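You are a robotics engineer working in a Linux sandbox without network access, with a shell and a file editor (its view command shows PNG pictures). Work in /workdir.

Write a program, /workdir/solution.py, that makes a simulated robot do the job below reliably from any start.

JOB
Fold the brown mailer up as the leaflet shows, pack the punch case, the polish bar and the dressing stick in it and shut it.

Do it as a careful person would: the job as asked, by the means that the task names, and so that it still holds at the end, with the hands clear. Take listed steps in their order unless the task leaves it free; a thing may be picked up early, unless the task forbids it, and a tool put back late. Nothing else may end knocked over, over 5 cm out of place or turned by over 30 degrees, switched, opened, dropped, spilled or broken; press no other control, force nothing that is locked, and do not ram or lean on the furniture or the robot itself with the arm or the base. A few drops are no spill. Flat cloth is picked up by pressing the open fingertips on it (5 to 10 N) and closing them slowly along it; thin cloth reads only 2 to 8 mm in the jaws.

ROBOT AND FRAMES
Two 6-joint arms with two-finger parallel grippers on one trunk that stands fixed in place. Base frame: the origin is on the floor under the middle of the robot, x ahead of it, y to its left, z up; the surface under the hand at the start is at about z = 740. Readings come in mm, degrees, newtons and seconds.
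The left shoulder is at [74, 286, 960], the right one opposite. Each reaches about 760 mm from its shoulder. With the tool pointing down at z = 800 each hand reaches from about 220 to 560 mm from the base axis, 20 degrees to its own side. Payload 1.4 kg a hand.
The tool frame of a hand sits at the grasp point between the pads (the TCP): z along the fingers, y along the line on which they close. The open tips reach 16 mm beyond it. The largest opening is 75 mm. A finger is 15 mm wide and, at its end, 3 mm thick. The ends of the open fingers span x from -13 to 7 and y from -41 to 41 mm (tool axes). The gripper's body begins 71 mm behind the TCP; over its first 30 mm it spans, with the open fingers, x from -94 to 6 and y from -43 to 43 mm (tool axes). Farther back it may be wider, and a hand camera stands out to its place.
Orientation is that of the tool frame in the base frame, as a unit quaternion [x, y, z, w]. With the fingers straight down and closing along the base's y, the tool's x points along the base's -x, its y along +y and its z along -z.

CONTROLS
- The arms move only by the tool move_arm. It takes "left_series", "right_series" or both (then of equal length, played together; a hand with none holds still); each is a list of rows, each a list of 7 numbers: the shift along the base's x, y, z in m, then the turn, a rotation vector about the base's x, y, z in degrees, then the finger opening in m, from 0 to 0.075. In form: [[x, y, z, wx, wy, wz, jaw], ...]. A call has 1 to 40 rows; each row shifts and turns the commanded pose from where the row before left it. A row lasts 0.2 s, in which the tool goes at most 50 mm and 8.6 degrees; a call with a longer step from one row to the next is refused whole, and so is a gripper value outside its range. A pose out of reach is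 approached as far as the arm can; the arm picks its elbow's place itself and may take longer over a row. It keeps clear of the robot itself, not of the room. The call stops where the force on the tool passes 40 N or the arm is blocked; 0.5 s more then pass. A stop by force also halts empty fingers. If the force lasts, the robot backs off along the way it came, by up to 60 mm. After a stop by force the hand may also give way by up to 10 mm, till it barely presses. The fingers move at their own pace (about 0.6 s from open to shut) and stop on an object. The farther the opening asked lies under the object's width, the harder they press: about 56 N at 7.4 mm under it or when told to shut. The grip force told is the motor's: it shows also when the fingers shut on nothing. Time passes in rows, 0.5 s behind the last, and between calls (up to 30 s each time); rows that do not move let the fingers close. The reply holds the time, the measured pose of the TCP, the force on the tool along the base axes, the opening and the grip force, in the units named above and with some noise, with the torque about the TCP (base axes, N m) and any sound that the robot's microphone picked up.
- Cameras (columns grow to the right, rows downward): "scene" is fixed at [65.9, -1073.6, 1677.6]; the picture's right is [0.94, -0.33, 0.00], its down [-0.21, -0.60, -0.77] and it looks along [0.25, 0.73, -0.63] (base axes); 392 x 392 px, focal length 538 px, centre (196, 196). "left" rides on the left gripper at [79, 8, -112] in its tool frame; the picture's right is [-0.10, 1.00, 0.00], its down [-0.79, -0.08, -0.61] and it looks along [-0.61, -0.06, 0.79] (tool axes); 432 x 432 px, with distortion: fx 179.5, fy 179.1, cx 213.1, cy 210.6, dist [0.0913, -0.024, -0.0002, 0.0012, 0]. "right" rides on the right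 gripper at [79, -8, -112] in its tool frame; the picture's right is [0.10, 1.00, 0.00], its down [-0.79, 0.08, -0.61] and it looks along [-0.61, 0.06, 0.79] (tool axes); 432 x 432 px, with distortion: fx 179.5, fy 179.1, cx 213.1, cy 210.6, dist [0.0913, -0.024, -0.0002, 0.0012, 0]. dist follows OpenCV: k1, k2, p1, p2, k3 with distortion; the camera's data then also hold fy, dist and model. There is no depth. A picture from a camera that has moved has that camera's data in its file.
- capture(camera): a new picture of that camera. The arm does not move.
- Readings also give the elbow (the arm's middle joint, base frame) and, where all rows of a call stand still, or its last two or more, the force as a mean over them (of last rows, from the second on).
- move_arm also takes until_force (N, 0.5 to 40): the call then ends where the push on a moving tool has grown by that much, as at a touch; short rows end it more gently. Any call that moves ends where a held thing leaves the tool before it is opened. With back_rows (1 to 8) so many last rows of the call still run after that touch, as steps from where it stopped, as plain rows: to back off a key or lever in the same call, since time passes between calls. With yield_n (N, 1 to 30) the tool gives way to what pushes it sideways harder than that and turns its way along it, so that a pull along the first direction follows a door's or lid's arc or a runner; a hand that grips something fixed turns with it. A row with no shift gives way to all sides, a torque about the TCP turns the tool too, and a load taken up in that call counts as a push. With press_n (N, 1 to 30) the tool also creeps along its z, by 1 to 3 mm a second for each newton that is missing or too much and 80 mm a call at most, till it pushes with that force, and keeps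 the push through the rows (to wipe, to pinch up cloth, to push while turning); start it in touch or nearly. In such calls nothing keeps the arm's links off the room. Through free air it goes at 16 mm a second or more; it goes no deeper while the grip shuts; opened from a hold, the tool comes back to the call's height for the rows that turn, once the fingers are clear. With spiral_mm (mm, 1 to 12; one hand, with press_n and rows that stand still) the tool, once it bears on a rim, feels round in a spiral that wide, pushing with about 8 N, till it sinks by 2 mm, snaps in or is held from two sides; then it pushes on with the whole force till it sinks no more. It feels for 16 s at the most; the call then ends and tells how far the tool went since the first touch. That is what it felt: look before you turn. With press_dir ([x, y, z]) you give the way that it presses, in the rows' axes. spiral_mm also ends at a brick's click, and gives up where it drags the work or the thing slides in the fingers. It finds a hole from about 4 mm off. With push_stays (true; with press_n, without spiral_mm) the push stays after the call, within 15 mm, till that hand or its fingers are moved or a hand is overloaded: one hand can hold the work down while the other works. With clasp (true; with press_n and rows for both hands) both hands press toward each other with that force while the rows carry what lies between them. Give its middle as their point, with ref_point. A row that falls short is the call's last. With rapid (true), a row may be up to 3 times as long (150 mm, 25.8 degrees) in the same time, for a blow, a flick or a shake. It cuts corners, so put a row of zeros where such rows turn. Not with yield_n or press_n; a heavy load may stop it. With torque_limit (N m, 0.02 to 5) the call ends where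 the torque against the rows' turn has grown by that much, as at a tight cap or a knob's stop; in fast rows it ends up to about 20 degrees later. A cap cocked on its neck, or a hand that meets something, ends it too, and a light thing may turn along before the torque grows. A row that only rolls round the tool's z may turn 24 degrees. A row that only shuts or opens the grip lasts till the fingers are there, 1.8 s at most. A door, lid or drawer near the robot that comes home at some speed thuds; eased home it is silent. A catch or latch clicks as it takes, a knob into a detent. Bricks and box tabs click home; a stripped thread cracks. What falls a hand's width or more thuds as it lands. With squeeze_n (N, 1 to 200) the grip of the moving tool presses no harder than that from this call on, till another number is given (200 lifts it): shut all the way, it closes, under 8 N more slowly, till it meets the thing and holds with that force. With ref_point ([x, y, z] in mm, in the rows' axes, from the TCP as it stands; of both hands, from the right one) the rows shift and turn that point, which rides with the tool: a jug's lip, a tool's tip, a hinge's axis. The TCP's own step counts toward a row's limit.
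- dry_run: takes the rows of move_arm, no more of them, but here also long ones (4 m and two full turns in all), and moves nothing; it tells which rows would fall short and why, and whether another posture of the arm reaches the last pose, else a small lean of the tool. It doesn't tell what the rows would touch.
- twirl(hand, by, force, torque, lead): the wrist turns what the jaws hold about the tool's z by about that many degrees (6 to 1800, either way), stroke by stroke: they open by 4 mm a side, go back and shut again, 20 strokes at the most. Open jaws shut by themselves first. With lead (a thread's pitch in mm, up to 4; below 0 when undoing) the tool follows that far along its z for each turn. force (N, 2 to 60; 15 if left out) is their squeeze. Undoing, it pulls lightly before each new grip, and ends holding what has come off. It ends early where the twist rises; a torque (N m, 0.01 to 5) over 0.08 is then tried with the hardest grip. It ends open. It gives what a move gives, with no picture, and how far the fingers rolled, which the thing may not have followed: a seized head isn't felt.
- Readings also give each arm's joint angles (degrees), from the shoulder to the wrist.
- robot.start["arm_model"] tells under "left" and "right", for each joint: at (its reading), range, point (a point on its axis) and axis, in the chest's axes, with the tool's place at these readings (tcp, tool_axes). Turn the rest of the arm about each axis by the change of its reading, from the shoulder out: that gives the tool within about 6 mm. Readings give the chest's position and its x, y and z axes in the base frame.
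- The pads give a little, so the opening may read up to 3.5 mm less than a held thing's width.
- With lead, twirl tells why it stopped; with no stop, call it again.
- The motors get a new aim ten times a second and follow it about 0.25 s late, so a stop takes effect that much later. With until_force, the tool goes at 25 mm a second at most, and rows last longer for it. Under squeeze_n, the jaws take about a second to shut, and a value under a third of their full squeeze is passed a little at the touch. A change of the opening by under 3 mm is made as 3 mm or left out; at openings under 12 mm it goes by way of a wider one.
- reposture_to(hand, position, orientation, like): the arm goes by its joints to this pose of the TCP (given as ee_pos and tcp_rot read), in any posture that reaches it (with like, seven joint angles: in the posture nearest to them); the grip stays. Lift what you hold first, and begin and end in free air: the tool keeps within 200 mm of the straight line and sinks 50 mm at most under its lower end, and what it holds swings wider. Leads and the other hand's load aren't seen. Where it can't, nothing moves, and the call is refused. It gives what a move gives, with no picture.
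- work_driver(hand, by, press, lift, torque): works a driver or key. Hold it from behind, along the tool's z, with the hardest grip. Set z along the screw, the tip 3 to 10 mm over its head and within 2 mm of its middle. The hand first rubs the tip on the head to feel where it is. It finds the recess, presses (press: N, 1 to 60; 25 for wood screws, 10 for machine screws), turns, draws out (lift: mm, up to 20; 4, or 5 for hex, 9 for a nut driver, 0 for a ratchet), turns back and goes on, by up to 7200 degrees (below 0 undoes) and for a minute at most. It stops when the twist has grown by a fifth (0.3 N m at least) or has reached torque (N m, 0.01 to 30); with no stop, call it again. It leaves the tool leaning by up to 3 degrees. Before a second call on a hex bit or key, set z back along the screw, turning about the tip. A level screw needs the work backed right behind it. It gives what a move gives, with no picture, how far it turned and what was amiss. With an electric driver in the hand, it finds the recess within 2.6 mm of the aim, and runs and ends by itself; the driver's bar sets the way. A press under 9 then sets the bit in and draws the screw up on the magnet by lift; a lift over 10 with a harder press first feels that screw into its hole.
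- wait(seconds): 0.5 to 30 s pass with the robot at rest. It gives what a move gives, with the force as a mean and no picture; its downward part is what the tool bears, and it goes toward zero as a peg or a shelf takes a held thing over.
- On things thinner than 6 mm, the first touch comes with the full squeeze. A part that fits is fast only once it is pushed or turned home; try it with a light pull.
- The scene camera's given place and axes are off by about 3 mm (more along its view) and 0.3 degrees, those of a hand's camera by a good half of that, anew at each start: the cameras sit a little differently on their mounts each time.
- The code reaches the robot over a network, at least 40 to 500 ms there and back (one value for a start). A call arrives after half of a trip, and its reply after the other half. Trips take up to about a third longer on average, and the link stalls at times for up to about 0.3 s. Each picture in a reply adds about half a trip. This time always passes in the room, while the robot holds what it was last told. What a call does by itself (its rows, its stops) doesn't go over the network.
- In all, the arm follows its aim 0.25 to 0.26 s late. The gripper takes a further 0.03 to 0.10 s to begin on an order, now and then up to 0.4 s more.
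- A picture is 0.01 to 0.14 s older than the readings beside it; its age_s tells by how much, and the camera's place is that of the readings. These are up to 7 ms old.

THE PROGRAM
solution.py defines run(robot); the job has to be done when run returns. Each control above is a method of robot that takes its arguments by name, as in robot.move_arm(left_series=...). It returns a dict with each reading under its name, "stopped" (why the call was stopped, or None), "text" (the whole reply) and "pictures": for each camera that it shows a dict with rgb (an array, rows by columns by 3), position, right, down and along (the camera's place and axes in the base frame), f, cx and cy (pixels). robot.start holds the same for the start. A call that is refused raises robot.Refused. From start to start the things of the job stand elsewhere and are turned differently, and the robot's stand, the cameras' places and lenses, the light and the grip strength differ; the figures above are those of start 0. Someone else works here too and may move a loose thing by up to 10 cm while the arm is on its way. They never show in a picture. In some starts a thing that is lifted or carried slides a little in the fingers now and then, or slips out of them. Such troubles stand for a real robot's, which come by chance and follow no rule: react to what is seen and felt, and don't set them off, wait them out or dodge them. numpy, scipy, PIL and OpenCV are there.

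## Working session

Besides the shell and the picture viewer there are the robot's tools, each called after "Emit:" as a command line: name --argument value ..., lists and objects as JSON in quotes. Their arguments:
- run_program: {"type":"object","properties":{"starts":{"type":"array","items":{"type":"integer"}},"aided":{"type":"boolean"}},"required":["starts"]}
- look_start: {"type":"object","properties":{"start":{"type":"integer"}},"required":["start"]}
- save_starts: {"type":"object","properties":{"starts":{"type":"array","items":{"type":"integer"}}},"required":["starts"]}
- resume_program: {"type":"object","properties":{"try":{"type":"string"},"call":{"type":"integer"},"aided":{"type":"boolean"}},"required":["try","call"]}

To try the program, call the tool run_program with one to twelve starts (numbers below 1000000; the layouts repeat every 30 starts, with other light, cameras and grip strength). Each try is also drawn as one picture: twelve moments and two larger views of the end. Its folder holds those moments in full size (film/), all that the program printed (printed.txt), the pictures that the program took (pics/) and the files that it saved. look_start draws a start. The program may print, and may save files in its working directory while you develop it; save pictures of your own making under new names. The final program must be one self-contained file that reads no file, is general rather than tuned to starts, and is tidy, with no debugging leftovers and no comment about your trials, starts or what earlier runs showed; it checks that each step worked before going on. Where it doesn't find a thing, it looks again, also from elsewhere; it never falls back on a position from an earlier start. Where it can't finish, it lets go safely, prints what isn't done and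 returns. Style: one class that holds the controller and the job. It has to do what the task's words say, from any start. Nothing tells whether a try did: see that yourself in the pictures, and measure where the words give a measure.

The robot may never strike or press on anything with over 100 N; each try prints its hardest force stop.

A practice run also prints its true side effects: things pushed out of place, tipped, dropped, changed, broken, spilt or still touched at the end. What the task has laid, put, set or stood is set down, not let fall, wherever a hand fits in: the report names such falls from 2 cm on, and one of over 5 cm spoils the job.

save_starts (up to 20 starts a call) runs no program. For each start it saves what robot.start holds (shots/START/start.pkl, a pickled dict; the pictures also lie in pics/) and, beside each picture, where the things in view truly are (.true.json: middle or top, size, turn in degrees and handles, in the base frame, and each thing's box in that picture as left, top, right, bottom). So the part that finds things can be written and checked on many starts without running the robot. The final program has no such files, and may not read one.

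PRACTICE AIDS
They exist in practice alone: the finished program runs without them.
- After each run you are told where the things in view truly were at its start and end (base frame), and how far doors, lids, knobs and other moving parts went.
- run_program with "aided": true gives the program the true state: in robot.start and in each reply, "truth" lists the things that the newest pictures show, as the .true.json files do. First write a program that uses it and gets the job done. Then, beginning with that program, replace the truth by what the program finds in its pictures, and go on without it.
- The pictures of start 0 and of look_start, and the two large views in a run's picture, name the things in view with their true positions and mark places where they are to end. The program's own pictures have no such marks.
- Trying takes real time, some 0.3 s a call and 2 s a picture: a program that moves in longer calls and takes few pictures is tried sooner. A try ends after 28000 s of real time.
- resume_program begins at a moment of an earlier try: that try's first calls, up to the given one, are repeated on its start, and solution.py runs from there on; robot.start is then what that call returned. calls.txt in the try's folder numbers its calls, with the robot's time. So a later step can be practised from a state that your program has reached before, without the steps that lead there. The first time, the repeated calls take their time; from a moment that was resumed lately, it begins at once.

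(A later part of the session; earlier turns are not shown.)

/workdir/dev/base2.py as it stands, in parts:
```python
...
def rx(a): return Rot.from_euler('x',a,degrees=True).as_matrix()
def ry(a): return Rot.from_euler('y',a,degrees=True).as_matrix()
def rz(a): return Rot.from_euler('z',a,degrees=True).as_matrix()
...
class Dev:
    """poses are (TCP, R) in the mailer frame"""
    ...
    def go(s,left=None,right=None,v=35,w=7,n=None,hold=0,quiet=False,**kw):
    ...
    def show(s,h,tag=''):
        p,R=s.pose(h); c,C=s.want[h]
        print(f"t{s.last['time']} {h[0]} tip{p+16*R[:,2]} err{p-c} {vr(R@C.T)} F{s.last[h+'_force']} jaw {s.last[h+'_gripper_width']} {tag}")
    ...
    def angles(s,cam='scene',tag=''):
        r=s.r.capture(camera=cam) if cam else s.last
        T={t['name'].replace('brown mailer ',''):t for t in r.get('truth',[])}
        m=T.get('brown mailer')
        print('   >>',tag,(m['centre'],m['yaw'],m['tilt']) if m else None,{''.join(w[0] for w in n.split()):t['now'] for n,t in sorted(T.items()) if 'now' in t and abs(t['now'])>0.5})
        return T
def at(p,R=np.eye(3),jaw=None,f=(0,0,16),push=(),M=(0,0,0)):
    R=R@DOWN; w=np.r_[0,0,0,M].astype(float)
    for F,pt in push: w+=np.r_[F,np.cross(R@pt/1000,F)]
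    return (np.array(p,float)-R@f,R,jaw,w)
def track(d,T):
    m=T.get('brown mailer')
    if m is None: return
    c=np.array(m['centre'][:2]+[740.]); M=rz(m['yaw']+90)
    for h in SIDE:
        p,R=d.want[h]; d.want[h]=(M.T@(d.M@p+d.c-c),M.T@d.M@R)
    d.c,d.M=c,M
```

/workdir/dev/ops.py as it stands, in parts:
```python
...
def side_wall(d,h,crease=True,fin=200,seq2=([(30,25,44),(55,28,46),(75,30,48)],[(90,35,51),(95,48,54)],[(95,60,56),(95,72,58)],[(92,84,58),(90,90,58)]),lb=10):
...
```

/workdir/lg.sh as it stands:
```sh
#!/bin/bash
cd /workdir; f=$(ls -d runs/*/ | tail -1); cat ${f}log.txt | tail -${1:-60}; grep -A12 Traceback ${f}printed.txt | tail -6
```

```bash
cd /workdir && cat dev/base2.py && cat dev/ops.py && cat dev/e22.py
```

```text
import numpy as np, json, cv2, pickle, builtins
from scipy.spatial.transform import Rotation as Rot
np.set_printoptions(precision=1,suppress=True,linewidth=200)
_LOG=None
def print(*a):
    global _LOG
    _LOG=_LOG or open('log.txt','w'); builtins.print(*a,file=_LOG,flush=True)
DOWN=np.diag([-1.,1.,-1.])
SIDE={'left':1,'right':-1}
def rx(a): return Rot.from_euler('x',a,degrees=True).as_matrix()
def ry(a): return Rot.from_euler('y',a,degrees=True).as_matrix()
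def rz(a): return Rot.from_euler('z',a,degrees=True).as_matrix()
def rv(v): return Rot.from_rotvec(v,degrees=True).as_matrix()
def vr(R): return Rot.from_matrix(R).as_rotvec(degrees=True)
LO=np.array([-148,-88,2,-88,2,-118.]); HI=np.array([173,118,175,88,178,118.])
def ik(h,p,R):
    s=SIDE[h]
    W=np.asarray(p,float)-44*R[:,0]-166.3*R[:,2]-[60,300*s,960]
    psi=np.degrees(np.arctan2(W[1],W[0]))
    phi,al,ga=Rot.from_matrix(rz(-psi)@R@DOWN).as_euler('YXZ',degrees=True)
    r=np.hypot(W[0],W[1])-20+74*np.sin(np.radians(phi)); z=W[2]+74*np.cos(np.radians(phi))
    d=np.hypot(r,z); L1,L2=264,252.24
    c=(d*d-L1*L1-L2*L2)/(2*L1*L2)
    if c>1: return None
    e=np.arccos(c)
    q2=np.degrees(np.arctan2(r,z)-np.arctan2(L2*np.sin(e),L1+L2*c))
    q3=np.degrees(e)+13.76
    return np.array([-s*psi,q2,q3,phi+180-q2-q3,90+s*al,s*ga])
def chain(h,q):
    s=SIDE[h]; A=rz(-s*q[0]); o=np.array([60,300*s,960.]); sh=o+A@[20,0,0]; y=A[:,1]
    el=sh+A@ry(q[1])@[0,0,264]; w1=el+A@ry(q[1]+q[2]-13.76)@[0,0,252.24]
    B=A@ry(q[1]+q[2]+q[3]-180); W=w1+B@[0,0,-74]; C=B@rx(s*(q[4]-90)); R=C@rz(s*q[5])@DOWN
    return np.array([o,sh,el,w1,W,W]),np.array([[0,0,-s],y,y,y,s*B[:,0],s*C[:,2]]),W+44*R[:,0]+166.3*R[:,2],R
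def fk(h,q): return chain(h,q)[2:]
def margin(h,p,R):
    q=ik(h,p,R)
    if q is None: return -99
    return min((q-LO).min(),(HI-q).min(),q[2]-20)
CAL27={'left':[0.12,0.45,-0.06,-1.42,-0.36,-1.41,-6.51,1.85,1.66,0.16,-0.35,-0.01],'right':[0.16,0.67,0.3,0.52,1.2,0.41,1.46,0.77,-1.01,-0.04,-0.65,0.01]}
BAND=np.array([.17,.42,.42,.3,.32,.32])
KP=np.array([80,80,80,10,10,10.])
class Dev:
    """poses are (TCP, R) in the mailer frame"""
    def __init__(s,robot,cal=CAL27,c=(372.1,45),yaw=0.7):
        s.r=robot; s.last=robot.start; s.cal={h:np.array(cal[h]) for h in SIDE}
        s.c=np.array([*c,740.]); s.M=rz(yaw); s.qc={};s.want={};s.trim={};s.z={};s.w={}
        for h in SIDE: s.reset(h)
        s.jaw={h:s.last[h+'_gripper_width'] for h in SIDE}
    def reset(s,h): s.qc[h]=s.q(h); s.want[h]=s.pose(h); s.trim[h]=np.zeros(6); s.z[h]=np.zeros(6); s.w[h]=np.zeros(6)
    def q(s,h): return ik(h,s.last[h+'_ee_pos'],Rot.from_quat(s.last[h+'_tcp_rot']).as_matrix())
    def pose(s,h):
        e=s.cal[h]; p,R=fk(h,s.q(h)+e[:6]); o=np.array([60,300*SIDE[h],960.]); B=rv(e[9:12])
        return s.M.T@(o+B@(p-o)+e[6:9]-s.c),s.M.T@B@R
    def joints(s,h,p,R):
        e=s.cal[h]; o=np.array([60,300*SIDE[h],960.]); B=rv(e[9:12])
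        q=ik(h,o+B.T@(s.c+s.M@p-e[6:9]-o),B.T@s.M@R)
        if q is None: raise RuntimeError(f'out of reach {h} {p}')
        return q-e[:6]
    def steps(s,h,path,v,w,n=None):
        p0,R0=s.want[h]; out=[]; j=s.jaw[h]; w0=s.w[h]
        for wp in path:
            p,R=wp[:2]; p=p0 if p is None else np.array(p,float); R=R0 if R is None else R; j0=j
            if len(wp)>2 and wp[2] is not None: j=wp[2]
            d=p-p0; r=vr(R@R0.T)
            w1=wp[3] if len(wp)>3 else w0
            k=n or int(max(1,np.ceil(np.linalg.norm(d)/v+np.linalg.norm(r)/w*0),np.ceil(np.linalg.norm(r)/w+np.linalg.norm((w1-w0)[:3])/5)))
            out+=[(p0+d*t/k,rv(r*t/k)@R0,j,w0+(w1-w0)*t/k) for t in range(1,k+1)]
            p0,R0,w0=p,R,w1
        return out
    def rows(s,h,steps):
        out=[]; q0=s.joints(h,*s.want[h]); p0,R0=fk(h,s.qc[h])
        for p,R,j,w in steps:
            q=s.joints(h,p,R); s.z[h]=np.clip(s.z[h]+(q-q0)/0.1,-1,1); q0=q
            pts,ax,tcp,_=chain(h,q); tau=np.cross(ax,(tcp-pts)/1000)@s.M@w[:3]+ax@s.M@w[3:]
            s.qc[h]=q+BAND*s.z[h]+s.trim[h]+np.degrees(tau/KP); p1,R1=fk(h,s.qc[h])
            out.append([*((p1-p0)/1000),*vr(R1@R0.T),min(j,75)/1000]); p0,R0=p1,R1
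        s.want[h]=(p,R); s.jaw[h]=j; s.w[h]=w
        return out
    def go(s,left=None,right=None,v=35,w=7,n=None,hold=0,quiet=False,**kw):
        st={h:s.steps(h,pa if isinstance(pa,list) else [pa],v,w,n) for h,pa in (('left',left),('right',right)) if pa is not None}
        N=max(map(len,st.values()))+hold
        for h in st: st[h]+=[st[h][-1]]*(N-len(st[h]))
        for i in range(0,N,40):
            s.last=s.r.move_arm(**{h+'_series':s.rows(h,st[h][i:i+40]) for h in st},**kw)
            extra=[l for l in s.last['text'].split('\n') if not l.startswith(('stops so far','left_','right_','chest','time','left joints','right joints'))]
            if s.last['stopped'] or any('out of reach' in l for l in extra):
                for h in st: s.reset(h)
                break
        if not quiet:
            for h in st: s.show(h)
        if extra or s.last['stopped']: print('   !!',[e[:170] for e in extra])
        return s.last
    def settle(s,*hs,tol=0.8,quiet=True):
        for it in range(4):
            bad=[h for h in hs if np.linalg.norm(s.pose(h)[0]-s.want[h][0])>tol]
            if not bad: break
            for h in bad:
                e=s.joints(h,*s.want[h])-s.q(h); z=np.where(abs(e)>0.06,np.sign(e),s.z[h])
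                s.trim[h]+=np.where(z==s.z[h],e,0); s.z[h]=z
            s.go(**{h:(None,None) for h in bad},hold=1,quiet=quiet)
        if quiet:
            for h in hs: s.show(h,f'settled {it}')
    def show(s,h,tag=''):
        p,R=s.pose(h); c,C=s.want[h]
        print(f"t{s.last['time']} {h[0]} tip{p+16*R[:,2]} err{p-c} {vr(R@C.T)} F{s.last[h+'_force']} jaw {s.last[h+'_gripper_width']} {tag}")
    def snap(s,cam): return s.r.capture(camera=cam)
    def angles(s,cam='scene',tag=''):
        r=s.r.capture(camera=cam) if cam else s.last
        T={t['name'].replace('brown mailer ',''):t for t in r.get('truth',[])}
        m=T.get('brown mailer')
        print('   >>',tag,(m['centre'],m['yaw'],m['tilt']) if m else None,{''.join(w[0] for w in n.split()):t['now'] for n,t in sorted(T.items()) if 'now' in t and abs(t['now'])>0.5})
        return T
def at(p,R=np.eye(3),jaw=None,f=(0,0,16),push=(),M=(0,0,0)):
    R=R@DOWN; w=np.r_[0,0,0,M].astype(float)
    for F,pt in push: w+=np.r_[F,np.cross(R@pt/1000,F)]
    return (np.array(p,float)-R@f,R,jaw,w)
def track(d,T):
    m=T.get('brown mailer')
    if m is None: return
    c=np.array(m['centre'][:2]+[740.]); M=rz(m['yaw']+90)
    for h in SIDE:
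        p,R=d.want[h]; d.want[h]=(M.T@(d.M@p+d.c-c),M.T@d.M@R)
    d.c,d.M=c,M
MOCK=False
def drag(d,h,x,y,yaw,spot=(0,0)):
    s=SIDE[h]
    if MOCK: return track(d,{'brown mailer':{'centre':[x,y,741],'yaw':yaw-90}})
    for it in range(3):
        Mn=d.M.T@rz(yaw); cn=d.M.T@(np.array([x,y,740.])-d.c)
        if np.linalg.norm(cn)<4 and abs(vr(Mn)[2])<1.5: break
        R=rz(-s*30); p=np.array([*spot,0.]); f=(0,0,16)
        d.go(**{h:at(p+[0,0,30],R,75,f)},quiet=True); d.go(**{h:at(p+[0,0,2],R,75,f)},v=10,quiet=True)
        e=cn/(np.linalg.norm(cn)+1); push=[(np.array([0,0,-8])+e*4.5,f)]
        d.go(**{h:[at(p+[0,0,2],R,75,f,[([0,0,-8],f)]),at(p+[0,0,2],R,75,f,push),at(cn+Mn@p+[0,0,2],Mn@R,75,f,push,(0,0,0.2*np.tanh(vr(Mn)[2]/2)))]},v=10,w=3)
        d.go(**{h:[at(cn+Mn@p+[0,0,2],Mn@R,75,f),at(cn+Mn@p+[0,0,30],Mn@R,75,f)]},v=10,w=3,quiet=True)
        track(d,d.angles(h,'drag'))
def pinch(d,h,H,az,L,top,tilt=0,roll=90,g=4,look=(),flat=True,keep=False):
    """hinge point H; the panel points along rz(az)@(-x)"""
    A=rz(az); sy=-np.sign(roll); jaw=min(75,L-g+6.5); fx=7 if tilt*roll>0 else -9 if tilt*roll<0 else -1
    F=(fx,sy*jaw/2,16); B=rx(tilt)@rz(roll); H=np.array([*H,0.])+A@[-g,0,0]
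    P=lambda z,a,j=None,far=0,near=0:at(H+[0,0,z],A@ry(a)@B,j,F,[([0,0,-far],(fx,sy*(jaw/2+1),16)),([0,0,-near],(fx,-sy*(jaw/2+1),16))])
    go=lambda p,**k:d.go(**{h:p},**k)
    go(P(50,-3,jaw),quiet=True); go(P(8,-3),v=15,quiet=True); d.settle(h)
    go([P(0,-3),P(0,-3,far=16,near=1)],v=4,hold=1,quiet=True)
    go((None,None,max(0,jaw-25)),hold=2,squeeze_n=9)
    go([P(0,b,far=16) for b in np.linspace(-3,0.5,12 if flat else 3)]+[P(0,b,far=16,near=-1) for b in (2,4,7)]); a0=7
    for a in (*look,top):
        go([P(0,b,far=14,near=-2) for b in np.linspace(a0,a,int((a-a0)/5)+2)[1:]]); d.angles(h,a); a0=a
    if keep: return P
    go(P(3,top,75),hold=2,quiet=True,squeeze_n=200); track(d,d.angles(h,'free'))
    return P
def hold(d,h,x,y,N=14,lean=35):
    s=SIDE[h]; R=rx(-s*lean)@rz(-s*60); f=(7,0,16)
    d.go(**{h:at([x,y,110],R,0,f)},quiet=True); d.go(**{h:at([x,y,10],R,0,f)},v=20,quiet=True)
    d.go(**{h:[at([x,y,2],R,0,f),at([x,y,2],R,0,f,[([0,0,-N],f)])]},v=4,hold=1,quiet=True)
    return lambda:d.go(**{h:[at([x,y,2],R,0,f),at([x,y,110],R,0,f)]},quiet=True)
def wingpose(s,th,psi,w,beta,l=62,r=42,j=None,F=0,off=0):
    """grip on the lid wing: back wall th, lid direction psi, wing angle w"""
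    Hl=np.array([59,0,1.5])+ry(-th)@[72.7,0,0]; A=ry(-psi); Wg=A@rx(s*w)
    p=Hl+A@[l,s*87.3,0]+Wg@[0,s*r,off]
    R=Wg@rz(-s*beta)@rx(-s*90)
    n=ry(-th)@[0,0,1]; Mb=0.0052*(0.4*th+8); Ml=0.0048*(0.4*abs(th-psi)+8)*np.clip((th-psi)/13,-1,1); Fv=F*n*(Mb+Ml)/0.0727
    return at(p,R,j,(-1,0,16),[(Fv,(-1,0,16))],M=np.cross((Hl-p)/1000,Fv)+F*np.array([0,Ml,0]))
def side_wall(d,h,crease=True,fin=200,seq2=([(30,25,44),(55,28,46),(75,30,48)],[(90,35,51),(95,48,54)],[(95,60,56),(95,72,58)],[(92,84,58),(90,90,58)]),lb=10):
    s=SIDE[h]
    if crease:
        d.go(**{h:at([0,s*215,120],np.eye(3),75)},quiet=True)
        P=pinch(d,h,(0,s*178.2),-s*90,71.1,35,5*s,roll=90*s)
        d.go(**{h:[P(15,25),P(50,0)]},quiet=True)
    un=lambda a:np.array([0,s*np.cos(np.radians(a)),np.sin(np.radians(a))])
    def pt(a,b,c,r=50): return np.array([0,s*98,1.5])+73.3*un(a)+6.9*un(a+b)+r*un(a+b+c)-1.5*un(a+b+c+90)
    def B(p,t,j,F=(0,0,0)): f=(0,-s*j/2,16); return at(p,ry(-lb)@rx(-s*t),j,f,[(np.array(F),f)])
    M=0.1; go=lambda p,**k:d.go(**{h:p},**k)
    go([B([0,s*270,60],50,0),B([0,s*262,8],50,0)],quiet=True); go(B([0,s*238,5],50,0),v=8,quiet=True)
    seq=[(3,2,18),(15,5,20),(30,7,22),(45,8,22),(65,8,22),(80,8,22)]
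    go([B(pt(*q,r=r)-4*un(sum(q)+90),50,0,un(sum(q)+90)*M/0.12) for q,r in zip(seq,np.linspace(55,44,6))],v=12,quiet=True); d.angles(h,'up')
    def pin(b,c,r,a=88,zA=35):
        p=pt(a,b,c,r); dw=abs(p[1]-s*101); dz=np.clip(p[2]-zA,0,np.sqrt(max(75**2-dw**2,0)))
        return B(p,np.degrees(np.arctan2(dz,dw)),np.hypot(dz,dw),un(a+b+c+90)*M/0.05*[1,0,1]+un(a+b+c)*2*[1,0,1])
    go(B(pt(80,8,22,44)-2*un(200),50,75,un(200)*1.2),hold=2,quiet=True)
    for part in seq2:
        r=go([pin(*q) for q in part],n=3,squeeze_n=fin); d.angles(h,part[-1])
    r=go((None,None,0),hold=3); d.angles(h,'sq')
def run(robot):
    d=Dev(robot); track(d,d.angles('right'))
    side_wall(d,'right',crease=False)
    h='right'; p,R=d.want[h]
    d.go(right=(p,R,40,np.zeros(6)),hold=3); d.angles('right','open'); d.go(right=(p+[0,0,100],R)); d.angles('right')
```

Emit:
resume_program --try "033_start27" --call 131 --aided true

```text
start 27: the program ran to its end; ended at 260 s after 20 calls; force stops 1, the hardest at 40 N; side effects: parcel front is still touched; picture: runs/038_start27/film.png
truly, at the start (base frame, mm): brown mailer middle [372.0, 45.0, 741.0], turned -89.0 degrees; punch case middle [620.0, 321.0, 748.0], turned 93.0 degrees; brown mailer inside top [376.0, 45.0, 743.0], turned -89.0 degrees; polish bar middle [560.0, -230.0, 748.0], turned 149.0 degrees; dressing stick middle [361.0, -315.0, 748.0], turned -6.0 degrees; brown mailer right inner wall middle [376.0, -169.0, 741.0], turned to 0.0 degrees (shut 90.0, open 0.0); brown mailer right wall top middle [375.0, -130.0, 741.0], turned to 0.0 degrees (shut 90.0, open 0.0); brown mailer right outer wall middle [375.0, -90.0, 741.0], turned to -0.0 degrees (shut 90.0, open 0.0); brown mailer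 left front ear middle [276.0, 165.0, 741.0], turned to -0.0 degrees (shut 90.0, open 0.0); brown mailer left outer wall middle [370.0, 180.0, 741.0], turned to -0.0 degrees (shut 90.0, open 0.0); brown mailer right back ear middle [469.0, -75.0, 741.0], turned to 0.0 degrees (shut 90.0, open 0.0); brown mailer front wall middle [277.0, 43.0, 741.0], turned to -0.0 degrees (shut 90.0, open 0.0); brown mailer right front ear middle [280.0, -78.0, 741.0], turned to -0.0 degrees (shut 90.0, open 0.0); brown mailer left wall top middle [370.0, 220.0, 741.0], turned to 0.0 degrees (shut 90.0, open 0.0); brown mailer left inner wall middle [369.0, 259.0, 741.0], turned to 0.0 degrees (shut 90.0, open 0.0); brown mailer left back ear middle [465.0, 168.0, 741.0], turned to 0.0 degrees (shut 90.0, open 0.0)
truly, at the end (base frame, mm): brown mailer middle [434.0, 39.0, 742.0], turned -92.0 degrees; punch case middle [620.0, 321.0, 748.0], turned 93.0 degrees; brown mailer inside top [438.0, 39.0, 743.0], turned -92.0 degrees; polish bar middle [560.0, -230.0, 748.0], turned 149.0 degrees; dressing stick middle [361.0, -315.0, 748.0], turned -6.0 degrees; brown mailer left front ear middle [382.0, 163.0, 777.0], turned to 0.9 degrees (shut 90.0, open 0.0); brown mailer right inner wall middle [430.0, -73.0, 820.0], turned to 64.4 degrees (shut 90.0, open 0.0); brown mailer front wall middle [376.0, 41.0, 778.0], turned to 91.7 degrees (shut 90.0, open 0.0); brown mailer right wall top middle [429.0, -105.0, 802.0], turned to 39.1 degrees (shut 90.0, open 0.0); brown mailer left outer wall middle [440.0, 174.0, 742.0], turned to 0.2 degrees (shut 90.0, open 0.0); brown mailer right front ear middle [399.0, -55.0, 776.0], turned to 88.1 degrees (shut 90.0, open 0.0); brown mailer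 right outer wall middle [430.0, -82.0, 770.0], turned to 50.8 degrees (shut 90.0, open 0.0); brown mailer left wall top middle [441.0, 214.0, 742.0], turned to 0.7 degrees (shut 90.0, open 0.0); brown mailer left inner wall middle [443.0, 253.0, 742.0], turned to 0.2 degrees (shut 90.0, open 0.0); brown mailer left back ear middle [533.0, 157.0, 742.0], turned to 1.1 degrees (shut 90.0, open 0.0); brown mailer right back ear middle [524.0, -86.0, 742.0], turned to 1.0 degrees (shut 90.0, open 0.0)
truly, parts that move: brown mailer right inner wall turns from 90 (shut) to 0 (open) degrees: 0 at the start, -0.2 to 111.6 on the way, 64.4 at the end; brown mailer right wall top turns from 90 (shut) to 0 (open) degrees: 0 at the start, -0.6 to 68.5 on the way, 39.1 at the end; brown mailer right outer wall turns from 90 (shut) to 0 (open) degrees: -0 at the start, -0.7 to 90.4 on the way, 50.8 at the end; brown mailer left front ear turns from 90 (shut) to 0 (open) degrees: -0 at the start, -0 to 0.9 on the way, 0.9 at the end; brown mailer left outer wall turns from 90 (shut) to 0 (open) degrees: -0 at the start, -0.2 to 0.2 on the way, 0.2 at the end; brown mailer right back ear turns from 90 (shut) to 0 (open) degrees: 0 at the start, 0 to 1.1 on the way, 1 at the end; brown mailer front wall turns from 90 (shut) to 0 (open) degrees: -0 at the start, -0 to 92.1 on the way, 91.7 at the end; brown mailer right front ear turns from 90 (shut) to 0 (open) degrees: -0 at the start, -0 to 90 on the way, 88.1 at the end
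```

```bash
cd /workdir && ./lg.sh; cat mont.py; ls runs/038_start27 runs/038_start27/pics
```

```text
   >>  ([433.0, 37.0, 742.0], -92.0, 0) {'fw': 91.9, 'lbe': 1.1, 'lfe': 0.9, 'lwt': 0.7, 'rbe': 1.1, 'rfe': 84.7, 'riw': 9.9, 'rwt': -0.6}
   >> up ([433.0, 40.0, 741.0], -92.0, 0) {'fw': 92.1, 'lbe': 1.1, 'lfe': 0.9, 'lwt': 0.7, 'rbe': 1.1, 'rfe': 89.1, 'riw': 21.8, 'row': 76.1, 'rwt': 7.7}
t244.1 r tip[  4.1 -79.4  57.3] err[ 1.4 -5.6  5.8] [ 0.4  0.6 -0.1] F[-6.2, -5.7, 5.7] jaw 63.2 
   >> (75, 30, 48) ([433.0, 40.0, 741.0], -92.0, 0) {'fw': 91.8, 'lbe': 1.1, 'lfe': 0.9, 'lwt': 0.7, 'rbe': 1.0, 'rfe': 90.0, 'riw': 31.4, 'row': 90.4, 'rwt': 63.2}
t246.7 r tip[  2.7 -79.   34.6] err[2.6 0.4 1.2] [ 1.  -0.2 -0.1] F[-5.7, -4.8, 2.4] jaw 42.2 
   >> (95, 48, 54) ([434.0, 40.0, 742.0], -92.0, 0) {'fw': 91.2, 'lbe': 1.1, 'lfe': 0.9, 'lwt': 0.7, 'rbe': 1.0, 'rfe': 89.6, 'riw': 74.3, 'row': 90.0, 'rwt': 68.2}
t249.3 r tip[  1.6 -88.8  17.6] err[ 1.5  0.2 -1.2] [ 0.4 -0.5  0.5] F[0.4, 0.9, 1.5] jaw 21.4 
   >> (95, 72, 58) ([434.0, 40.0, 742.0], -92.0, 0) {'fw': 91.2, 'lbe': 1.1, 'lfe': 0.9, 'lwt': 0.7, 'rbe': 1.0, 'rfe': 89.6, 'riw': 98.9, 'row': 89.9, 'rwt': 68.1}
t252.4 r tip[  0.5 -94.2  15.3] err[ 0.4  1.  -1.8] [ 1.  -0.2  0.2] F[-1.2, -0.3, -0.3] jaw 10.9 
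   >> (90, 90, 58) ([434.0, 40.0, 742.0], -92.0, 0) {'fw': 91.2, 'lbe': 1.1, 'lfe': 0.9, 'lwt': 0.7, 'rbe': 1.0, 'rfe': 89.6, 'riw': 110.4, 'row': 90.0, 'rwt': 68.1}
t254.8 r tip[  0.5 -94.7  15.5] err[ 0.4  0.6 -1.6] [ 0.8 -0.4  0.1] F[2.0, 3.3, -0.3] jaw 8.5 
   >> sq ([435.0, 40.0, 742.0], -92.0, 0) {'fw': 91.2, 'lbe': 1.1, 'lfe': 0.9, 'lwt': 0.7, 'rbe': 1.0, 'rfe': 89.6, 'riw': 111.6, 'row': 90.0, 'rwt': 68.5}
t256.9 r tip[  1.2 -94.1  18.9] err[1.  1.1 1.8] [ 1.2 -0.6  0.4] F[0.4, 1.0, -1.8] jaw 40.5 
   >> open ([435.0, 39.0, 742.0], -92.0, 0) {'fw': 91.2, 'lbe': 1.1, 'lfe': 0.9, 'lwt': 0.7, 'rbe': 1.0, 'rfe': 89.5, 'riw': 100.9, 'row': 89.3, 'rwt': 62.8}
t258.9 r tip[ -1.2 -95.8 122.4] err[-1.2 -0.5  5.3] [1.  0.  0.5] F[-2.7, -0.3, -1.8] jaw 40.5 
   >>  ([434.0, 39.0, 742.0], -92.0, 0) {'fw': 91.6, 'lbe': 1.1, 'lfe': 0.9, 'lwt': 0.7, 'rbe': 1.0, 'rfe': 88.1, 'riw': 64.4, 'row': 50.8, 'rwt': 39.1}
import sys,glob,cv2,numpy as np
# mont.py run cam [cols scale crop(x0,y0,x1,y1) first last]
run=sorted(glob.glob(f'runs/{sys.argv[1]}*'))[-1]; cam=sys.argv[2]
kw=dict(a.split('=') for a in sys.argv[3:])
fs=sorted(glob.glob(f'{run}/pics/*_{cam}.png')) if cam!='film' else sorted(glob.glob(f'{run}/film/*.png'))
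if 'n' in kw:
    ns=set(int(x) for x in kw['n'].split(',')); fs=[f for f in fs if int(f.split('/')[-1].split('_')[0]) in ns]
if 'r' in kw:
    a,b=map(int,kw['r'].split(',')); fs=[f for f in fs if a<=int(f.split('/')[-1].split('_')[0])<=b]
if 'last' in kw: fs=fs[-int(kw['last']):]
ims=[]
for f in fs:
    im=cv2.imread(f)
    if 'left' in f or 'right' in f: im=im[::-1,::-1].copy()
    if cam=='*': im=cv2.resize(im,(432,432))
    if 'c' in kw: x0,y0,x1,y1=map(int,kw['c'].split(',')); im=im[y0:y1,x0:x1]
    s=float(kw.get('s',1)); im=cv2.resize(im,None,fx=s,fy=s,interpolation=cv2.INTER_CUBIC if s>1 else cv2.INTER_AREA)
    cv2.putText(im,f.split('/')[-1][:-4],(3,14),0,0.5,(0,255,255),1); ims.append(im)
k=int(kw.get('k',4))
while len(ims)%k: ims.append(0*ims[0])
out=np.vstack([np.hstack(ims[i:i+k]) for i in range(0,len(ims),k)]); cv2.imwrite(kw.get('o','v/a.png'),out); print(run,out.shape)
runs/038_start27:
calls.txt
film
film.png
log.txt
pics
printed.txt
solution.py

runs/038_start27/pics:
164_right.json
164_right.png
165_right.json
165_right.png
170_right.json
170_right.png
173_right.json
173_right.png
175_right.json
175_right.png
178_right.json
178_right.png
180_right.json
180_right.png
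182_right.json
182_right.png
184_right.json
184_right.png
186_right.json
186_right.png
```

View /workdir/runs/038_start27/film.png

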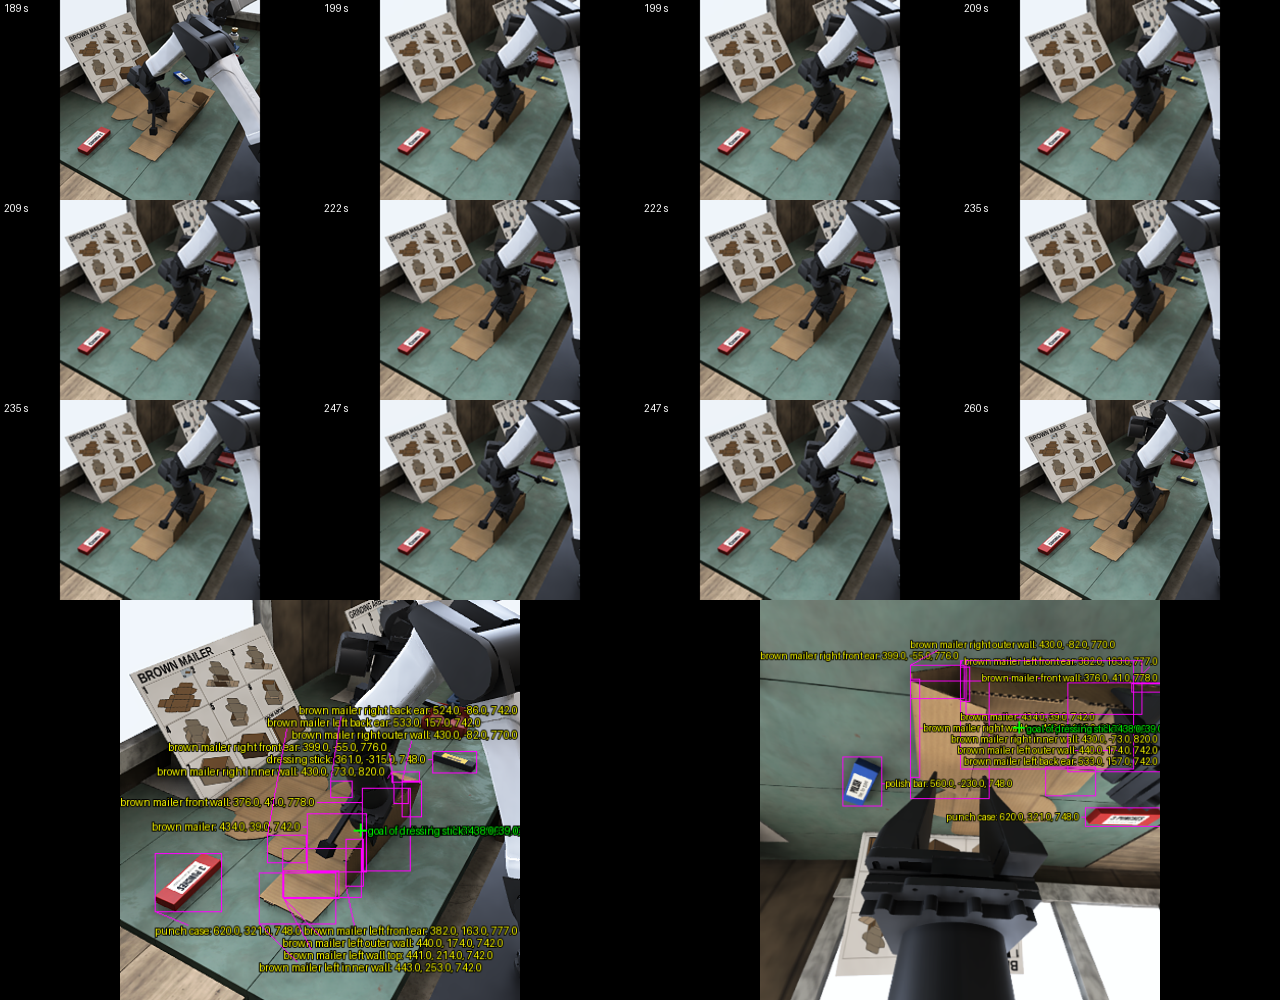

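```bash
cd /workdir && cat dev/e17.py && cat dev/e12.py && cat mk.sh lg.sh && cat dev/mock.py
```

```text
def run(robot):
    d=Dev(robot); track(d,d.angles('scene'))
    d.go(left=(d.want['left'][0]+[0,0,130],None),quiet=True)
    G=lambda a,r,j=None,N=0:at(np.array([-59,45,1.5])+ry(a-90)@[0,0,r],ry(a-90)@rx(-30)@rz(-90),j,(-1,0,16),[([0,0,-N],(-1,0,16))])
    d.go(left=[G(72,120,50),G(72,45)],quiet=True); d.go(left=G(72,45,0),hold=3,squeeze_n=200); d.go(left=[G(80,45),G(91,45,N=8)]); track(d,d.angles('left'))
    side_wall(d,'right')
    h='right'; p,R=d.want[h]
    d.go(right=(p,R,40,np.zeros(6)),hold=3); d.angles('right','open'); d.go(right=(p+[0,0,100],R)); d.angles('right')
    d.go(left=G(91,45),hold=1); d.go(left=G(91,45,60),hold=3); d.go(left=G(91,130)); d.angles('right');d.angles()
def run(robot):
    d=Dev(robot); track(d,d.angles('scene'))
    W=lambda th:ry(th-90); O=np.array([-59,-95,1.5])
    def E(e,th=72,r=38,h=42,j=None,M=0,lean=0):
        A=W(th)@rz(e); return at(O+A@[0,-r,h],A@rx(lean)@rz(-90),j,(-1,0,16),M=(0,0,M*0.003*(0.4*max(e,0)+8)))
    d.go(right=E(15,h=130,j=50),quiet=True)
    hold(d,'left',20,55)
    d.go(right=E(15),v=20); d.settle('right'); d.go(right=E(15,j=0),hold=3,squeeze_n=200); d.angles('right')
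    for a,b in ((15,45),(45,90),(90,125),(125,155)):
        d.go(right=[E(e,78,M=1) for e in np.linspace(a,b,8)[1:]]); d.angles('right',b)
    d.snap('scene')
    d.go(right=[E(e,75) for e in np.linspace(155,85,10)]); d.angles('right','back')
    d.go(right=E(85,75,j=40),hold=3); d.go(right=E(85,75,h=130)); d.angles('right','free'); d.angles()
#!/bin/bash
cd /workdir; cat "$@" > solution.py; python3 -c "import ast;ast.parse(open('solution.py').read())"
#!/bin/bash
cd /workdir; f=$(ls -d runs/*/ | tail -1); cat ${f}log.txt | tail -${1:-60}; grep -A12 Traceback ${f}printed.txt | tail -6
import pickle,sys,builtins,numpy as np
from scipy.spatial.transform import Rotation as Rot
g={}; exec(open('/workdir/solution.py').read().replace("open('log.txt','w')","open('/tmp/mocklog.txt','w')"),g)
class Mock:
    def __init__(s):
        s.start=pickle.load(open('/workdir/shots/27/start.pkl','rb')); s.r=dict(s.start); s.r['stopped']=None; s.r['text']=''; s.n=0; s.r['truth']=[]
    def move_arm(s,**k):
        s.n+=1
        for h in ('left','right'):
            p=np.array(s.r[h+'_ee_pos']); R=Rot.from_quat(s.r[h+'_tcp_rot']); worst=(99,)
            for row in k.get(h+'_series',[]):
                if np.linalg.norm(row[:3])>0.05 or np.linalg.norm(row[3:6])>8.6: print('row too long',s.n,h,np.round(row,3))
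                p=p+np.array(row[:3])*1000; R=Rot.from_rotvec(row[3:6],degrees=True)*R; m=g['margin'](h,p,R.as_matrix())
                if m<worst[0]: worst=(round(m,1),p,g['ik'](h,p,R.as_matrix()))
                s.r[h+'_gripper_width']=row[6]*1000
            if worst[0]<4: print('call',s.n,'line',[f.lineno for f in __import__('traceback').extract_stack() if f.filename=='<string>'],h,*worst)
            s.r[h+'_ee_pos']=list(p); s.r[h+'_tcp_rot']=list(R.as_quat())
        return dict(s.r)
    def capture(s,camera): return dict(s.r)
    def wait(s,seconds): return dict(s.r)
g['MOCK']=True
g['run'](Mock())
```

```bash
cd /workdir && cat > dev/e23.py <<'E'
def run(robot):
    d=Dev(robot); track(d,d.angles('right'))
    G=lambda a,r,j=None,N=0:at(np.array([-59,45,1.5])+ry(a-90)@[0,0,r],ry(a-90)@rx(-30)@rz(-90),j,(-1,0,16),[([0,0,-N],(-1,0,16))])
    d.show('left')
    d.go(left=[G(86,45,0,N=0),G(86,45,0,N=8)],n=3,hold=2); track(d,d.angles('right'))
    side_wall(d,'right',crease=False)
    h='right'; p,R=d.want[h]
    d.go(right=(p,R,40,np.zeros(6)),hold=3); d.angles('right','open'); d.go(right=(p+[0,0,100],R)); d.angles('right')
E
./mk.sh dev/base2.py dev/ops.py dev/e23.py
```

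```text
(no output)
```

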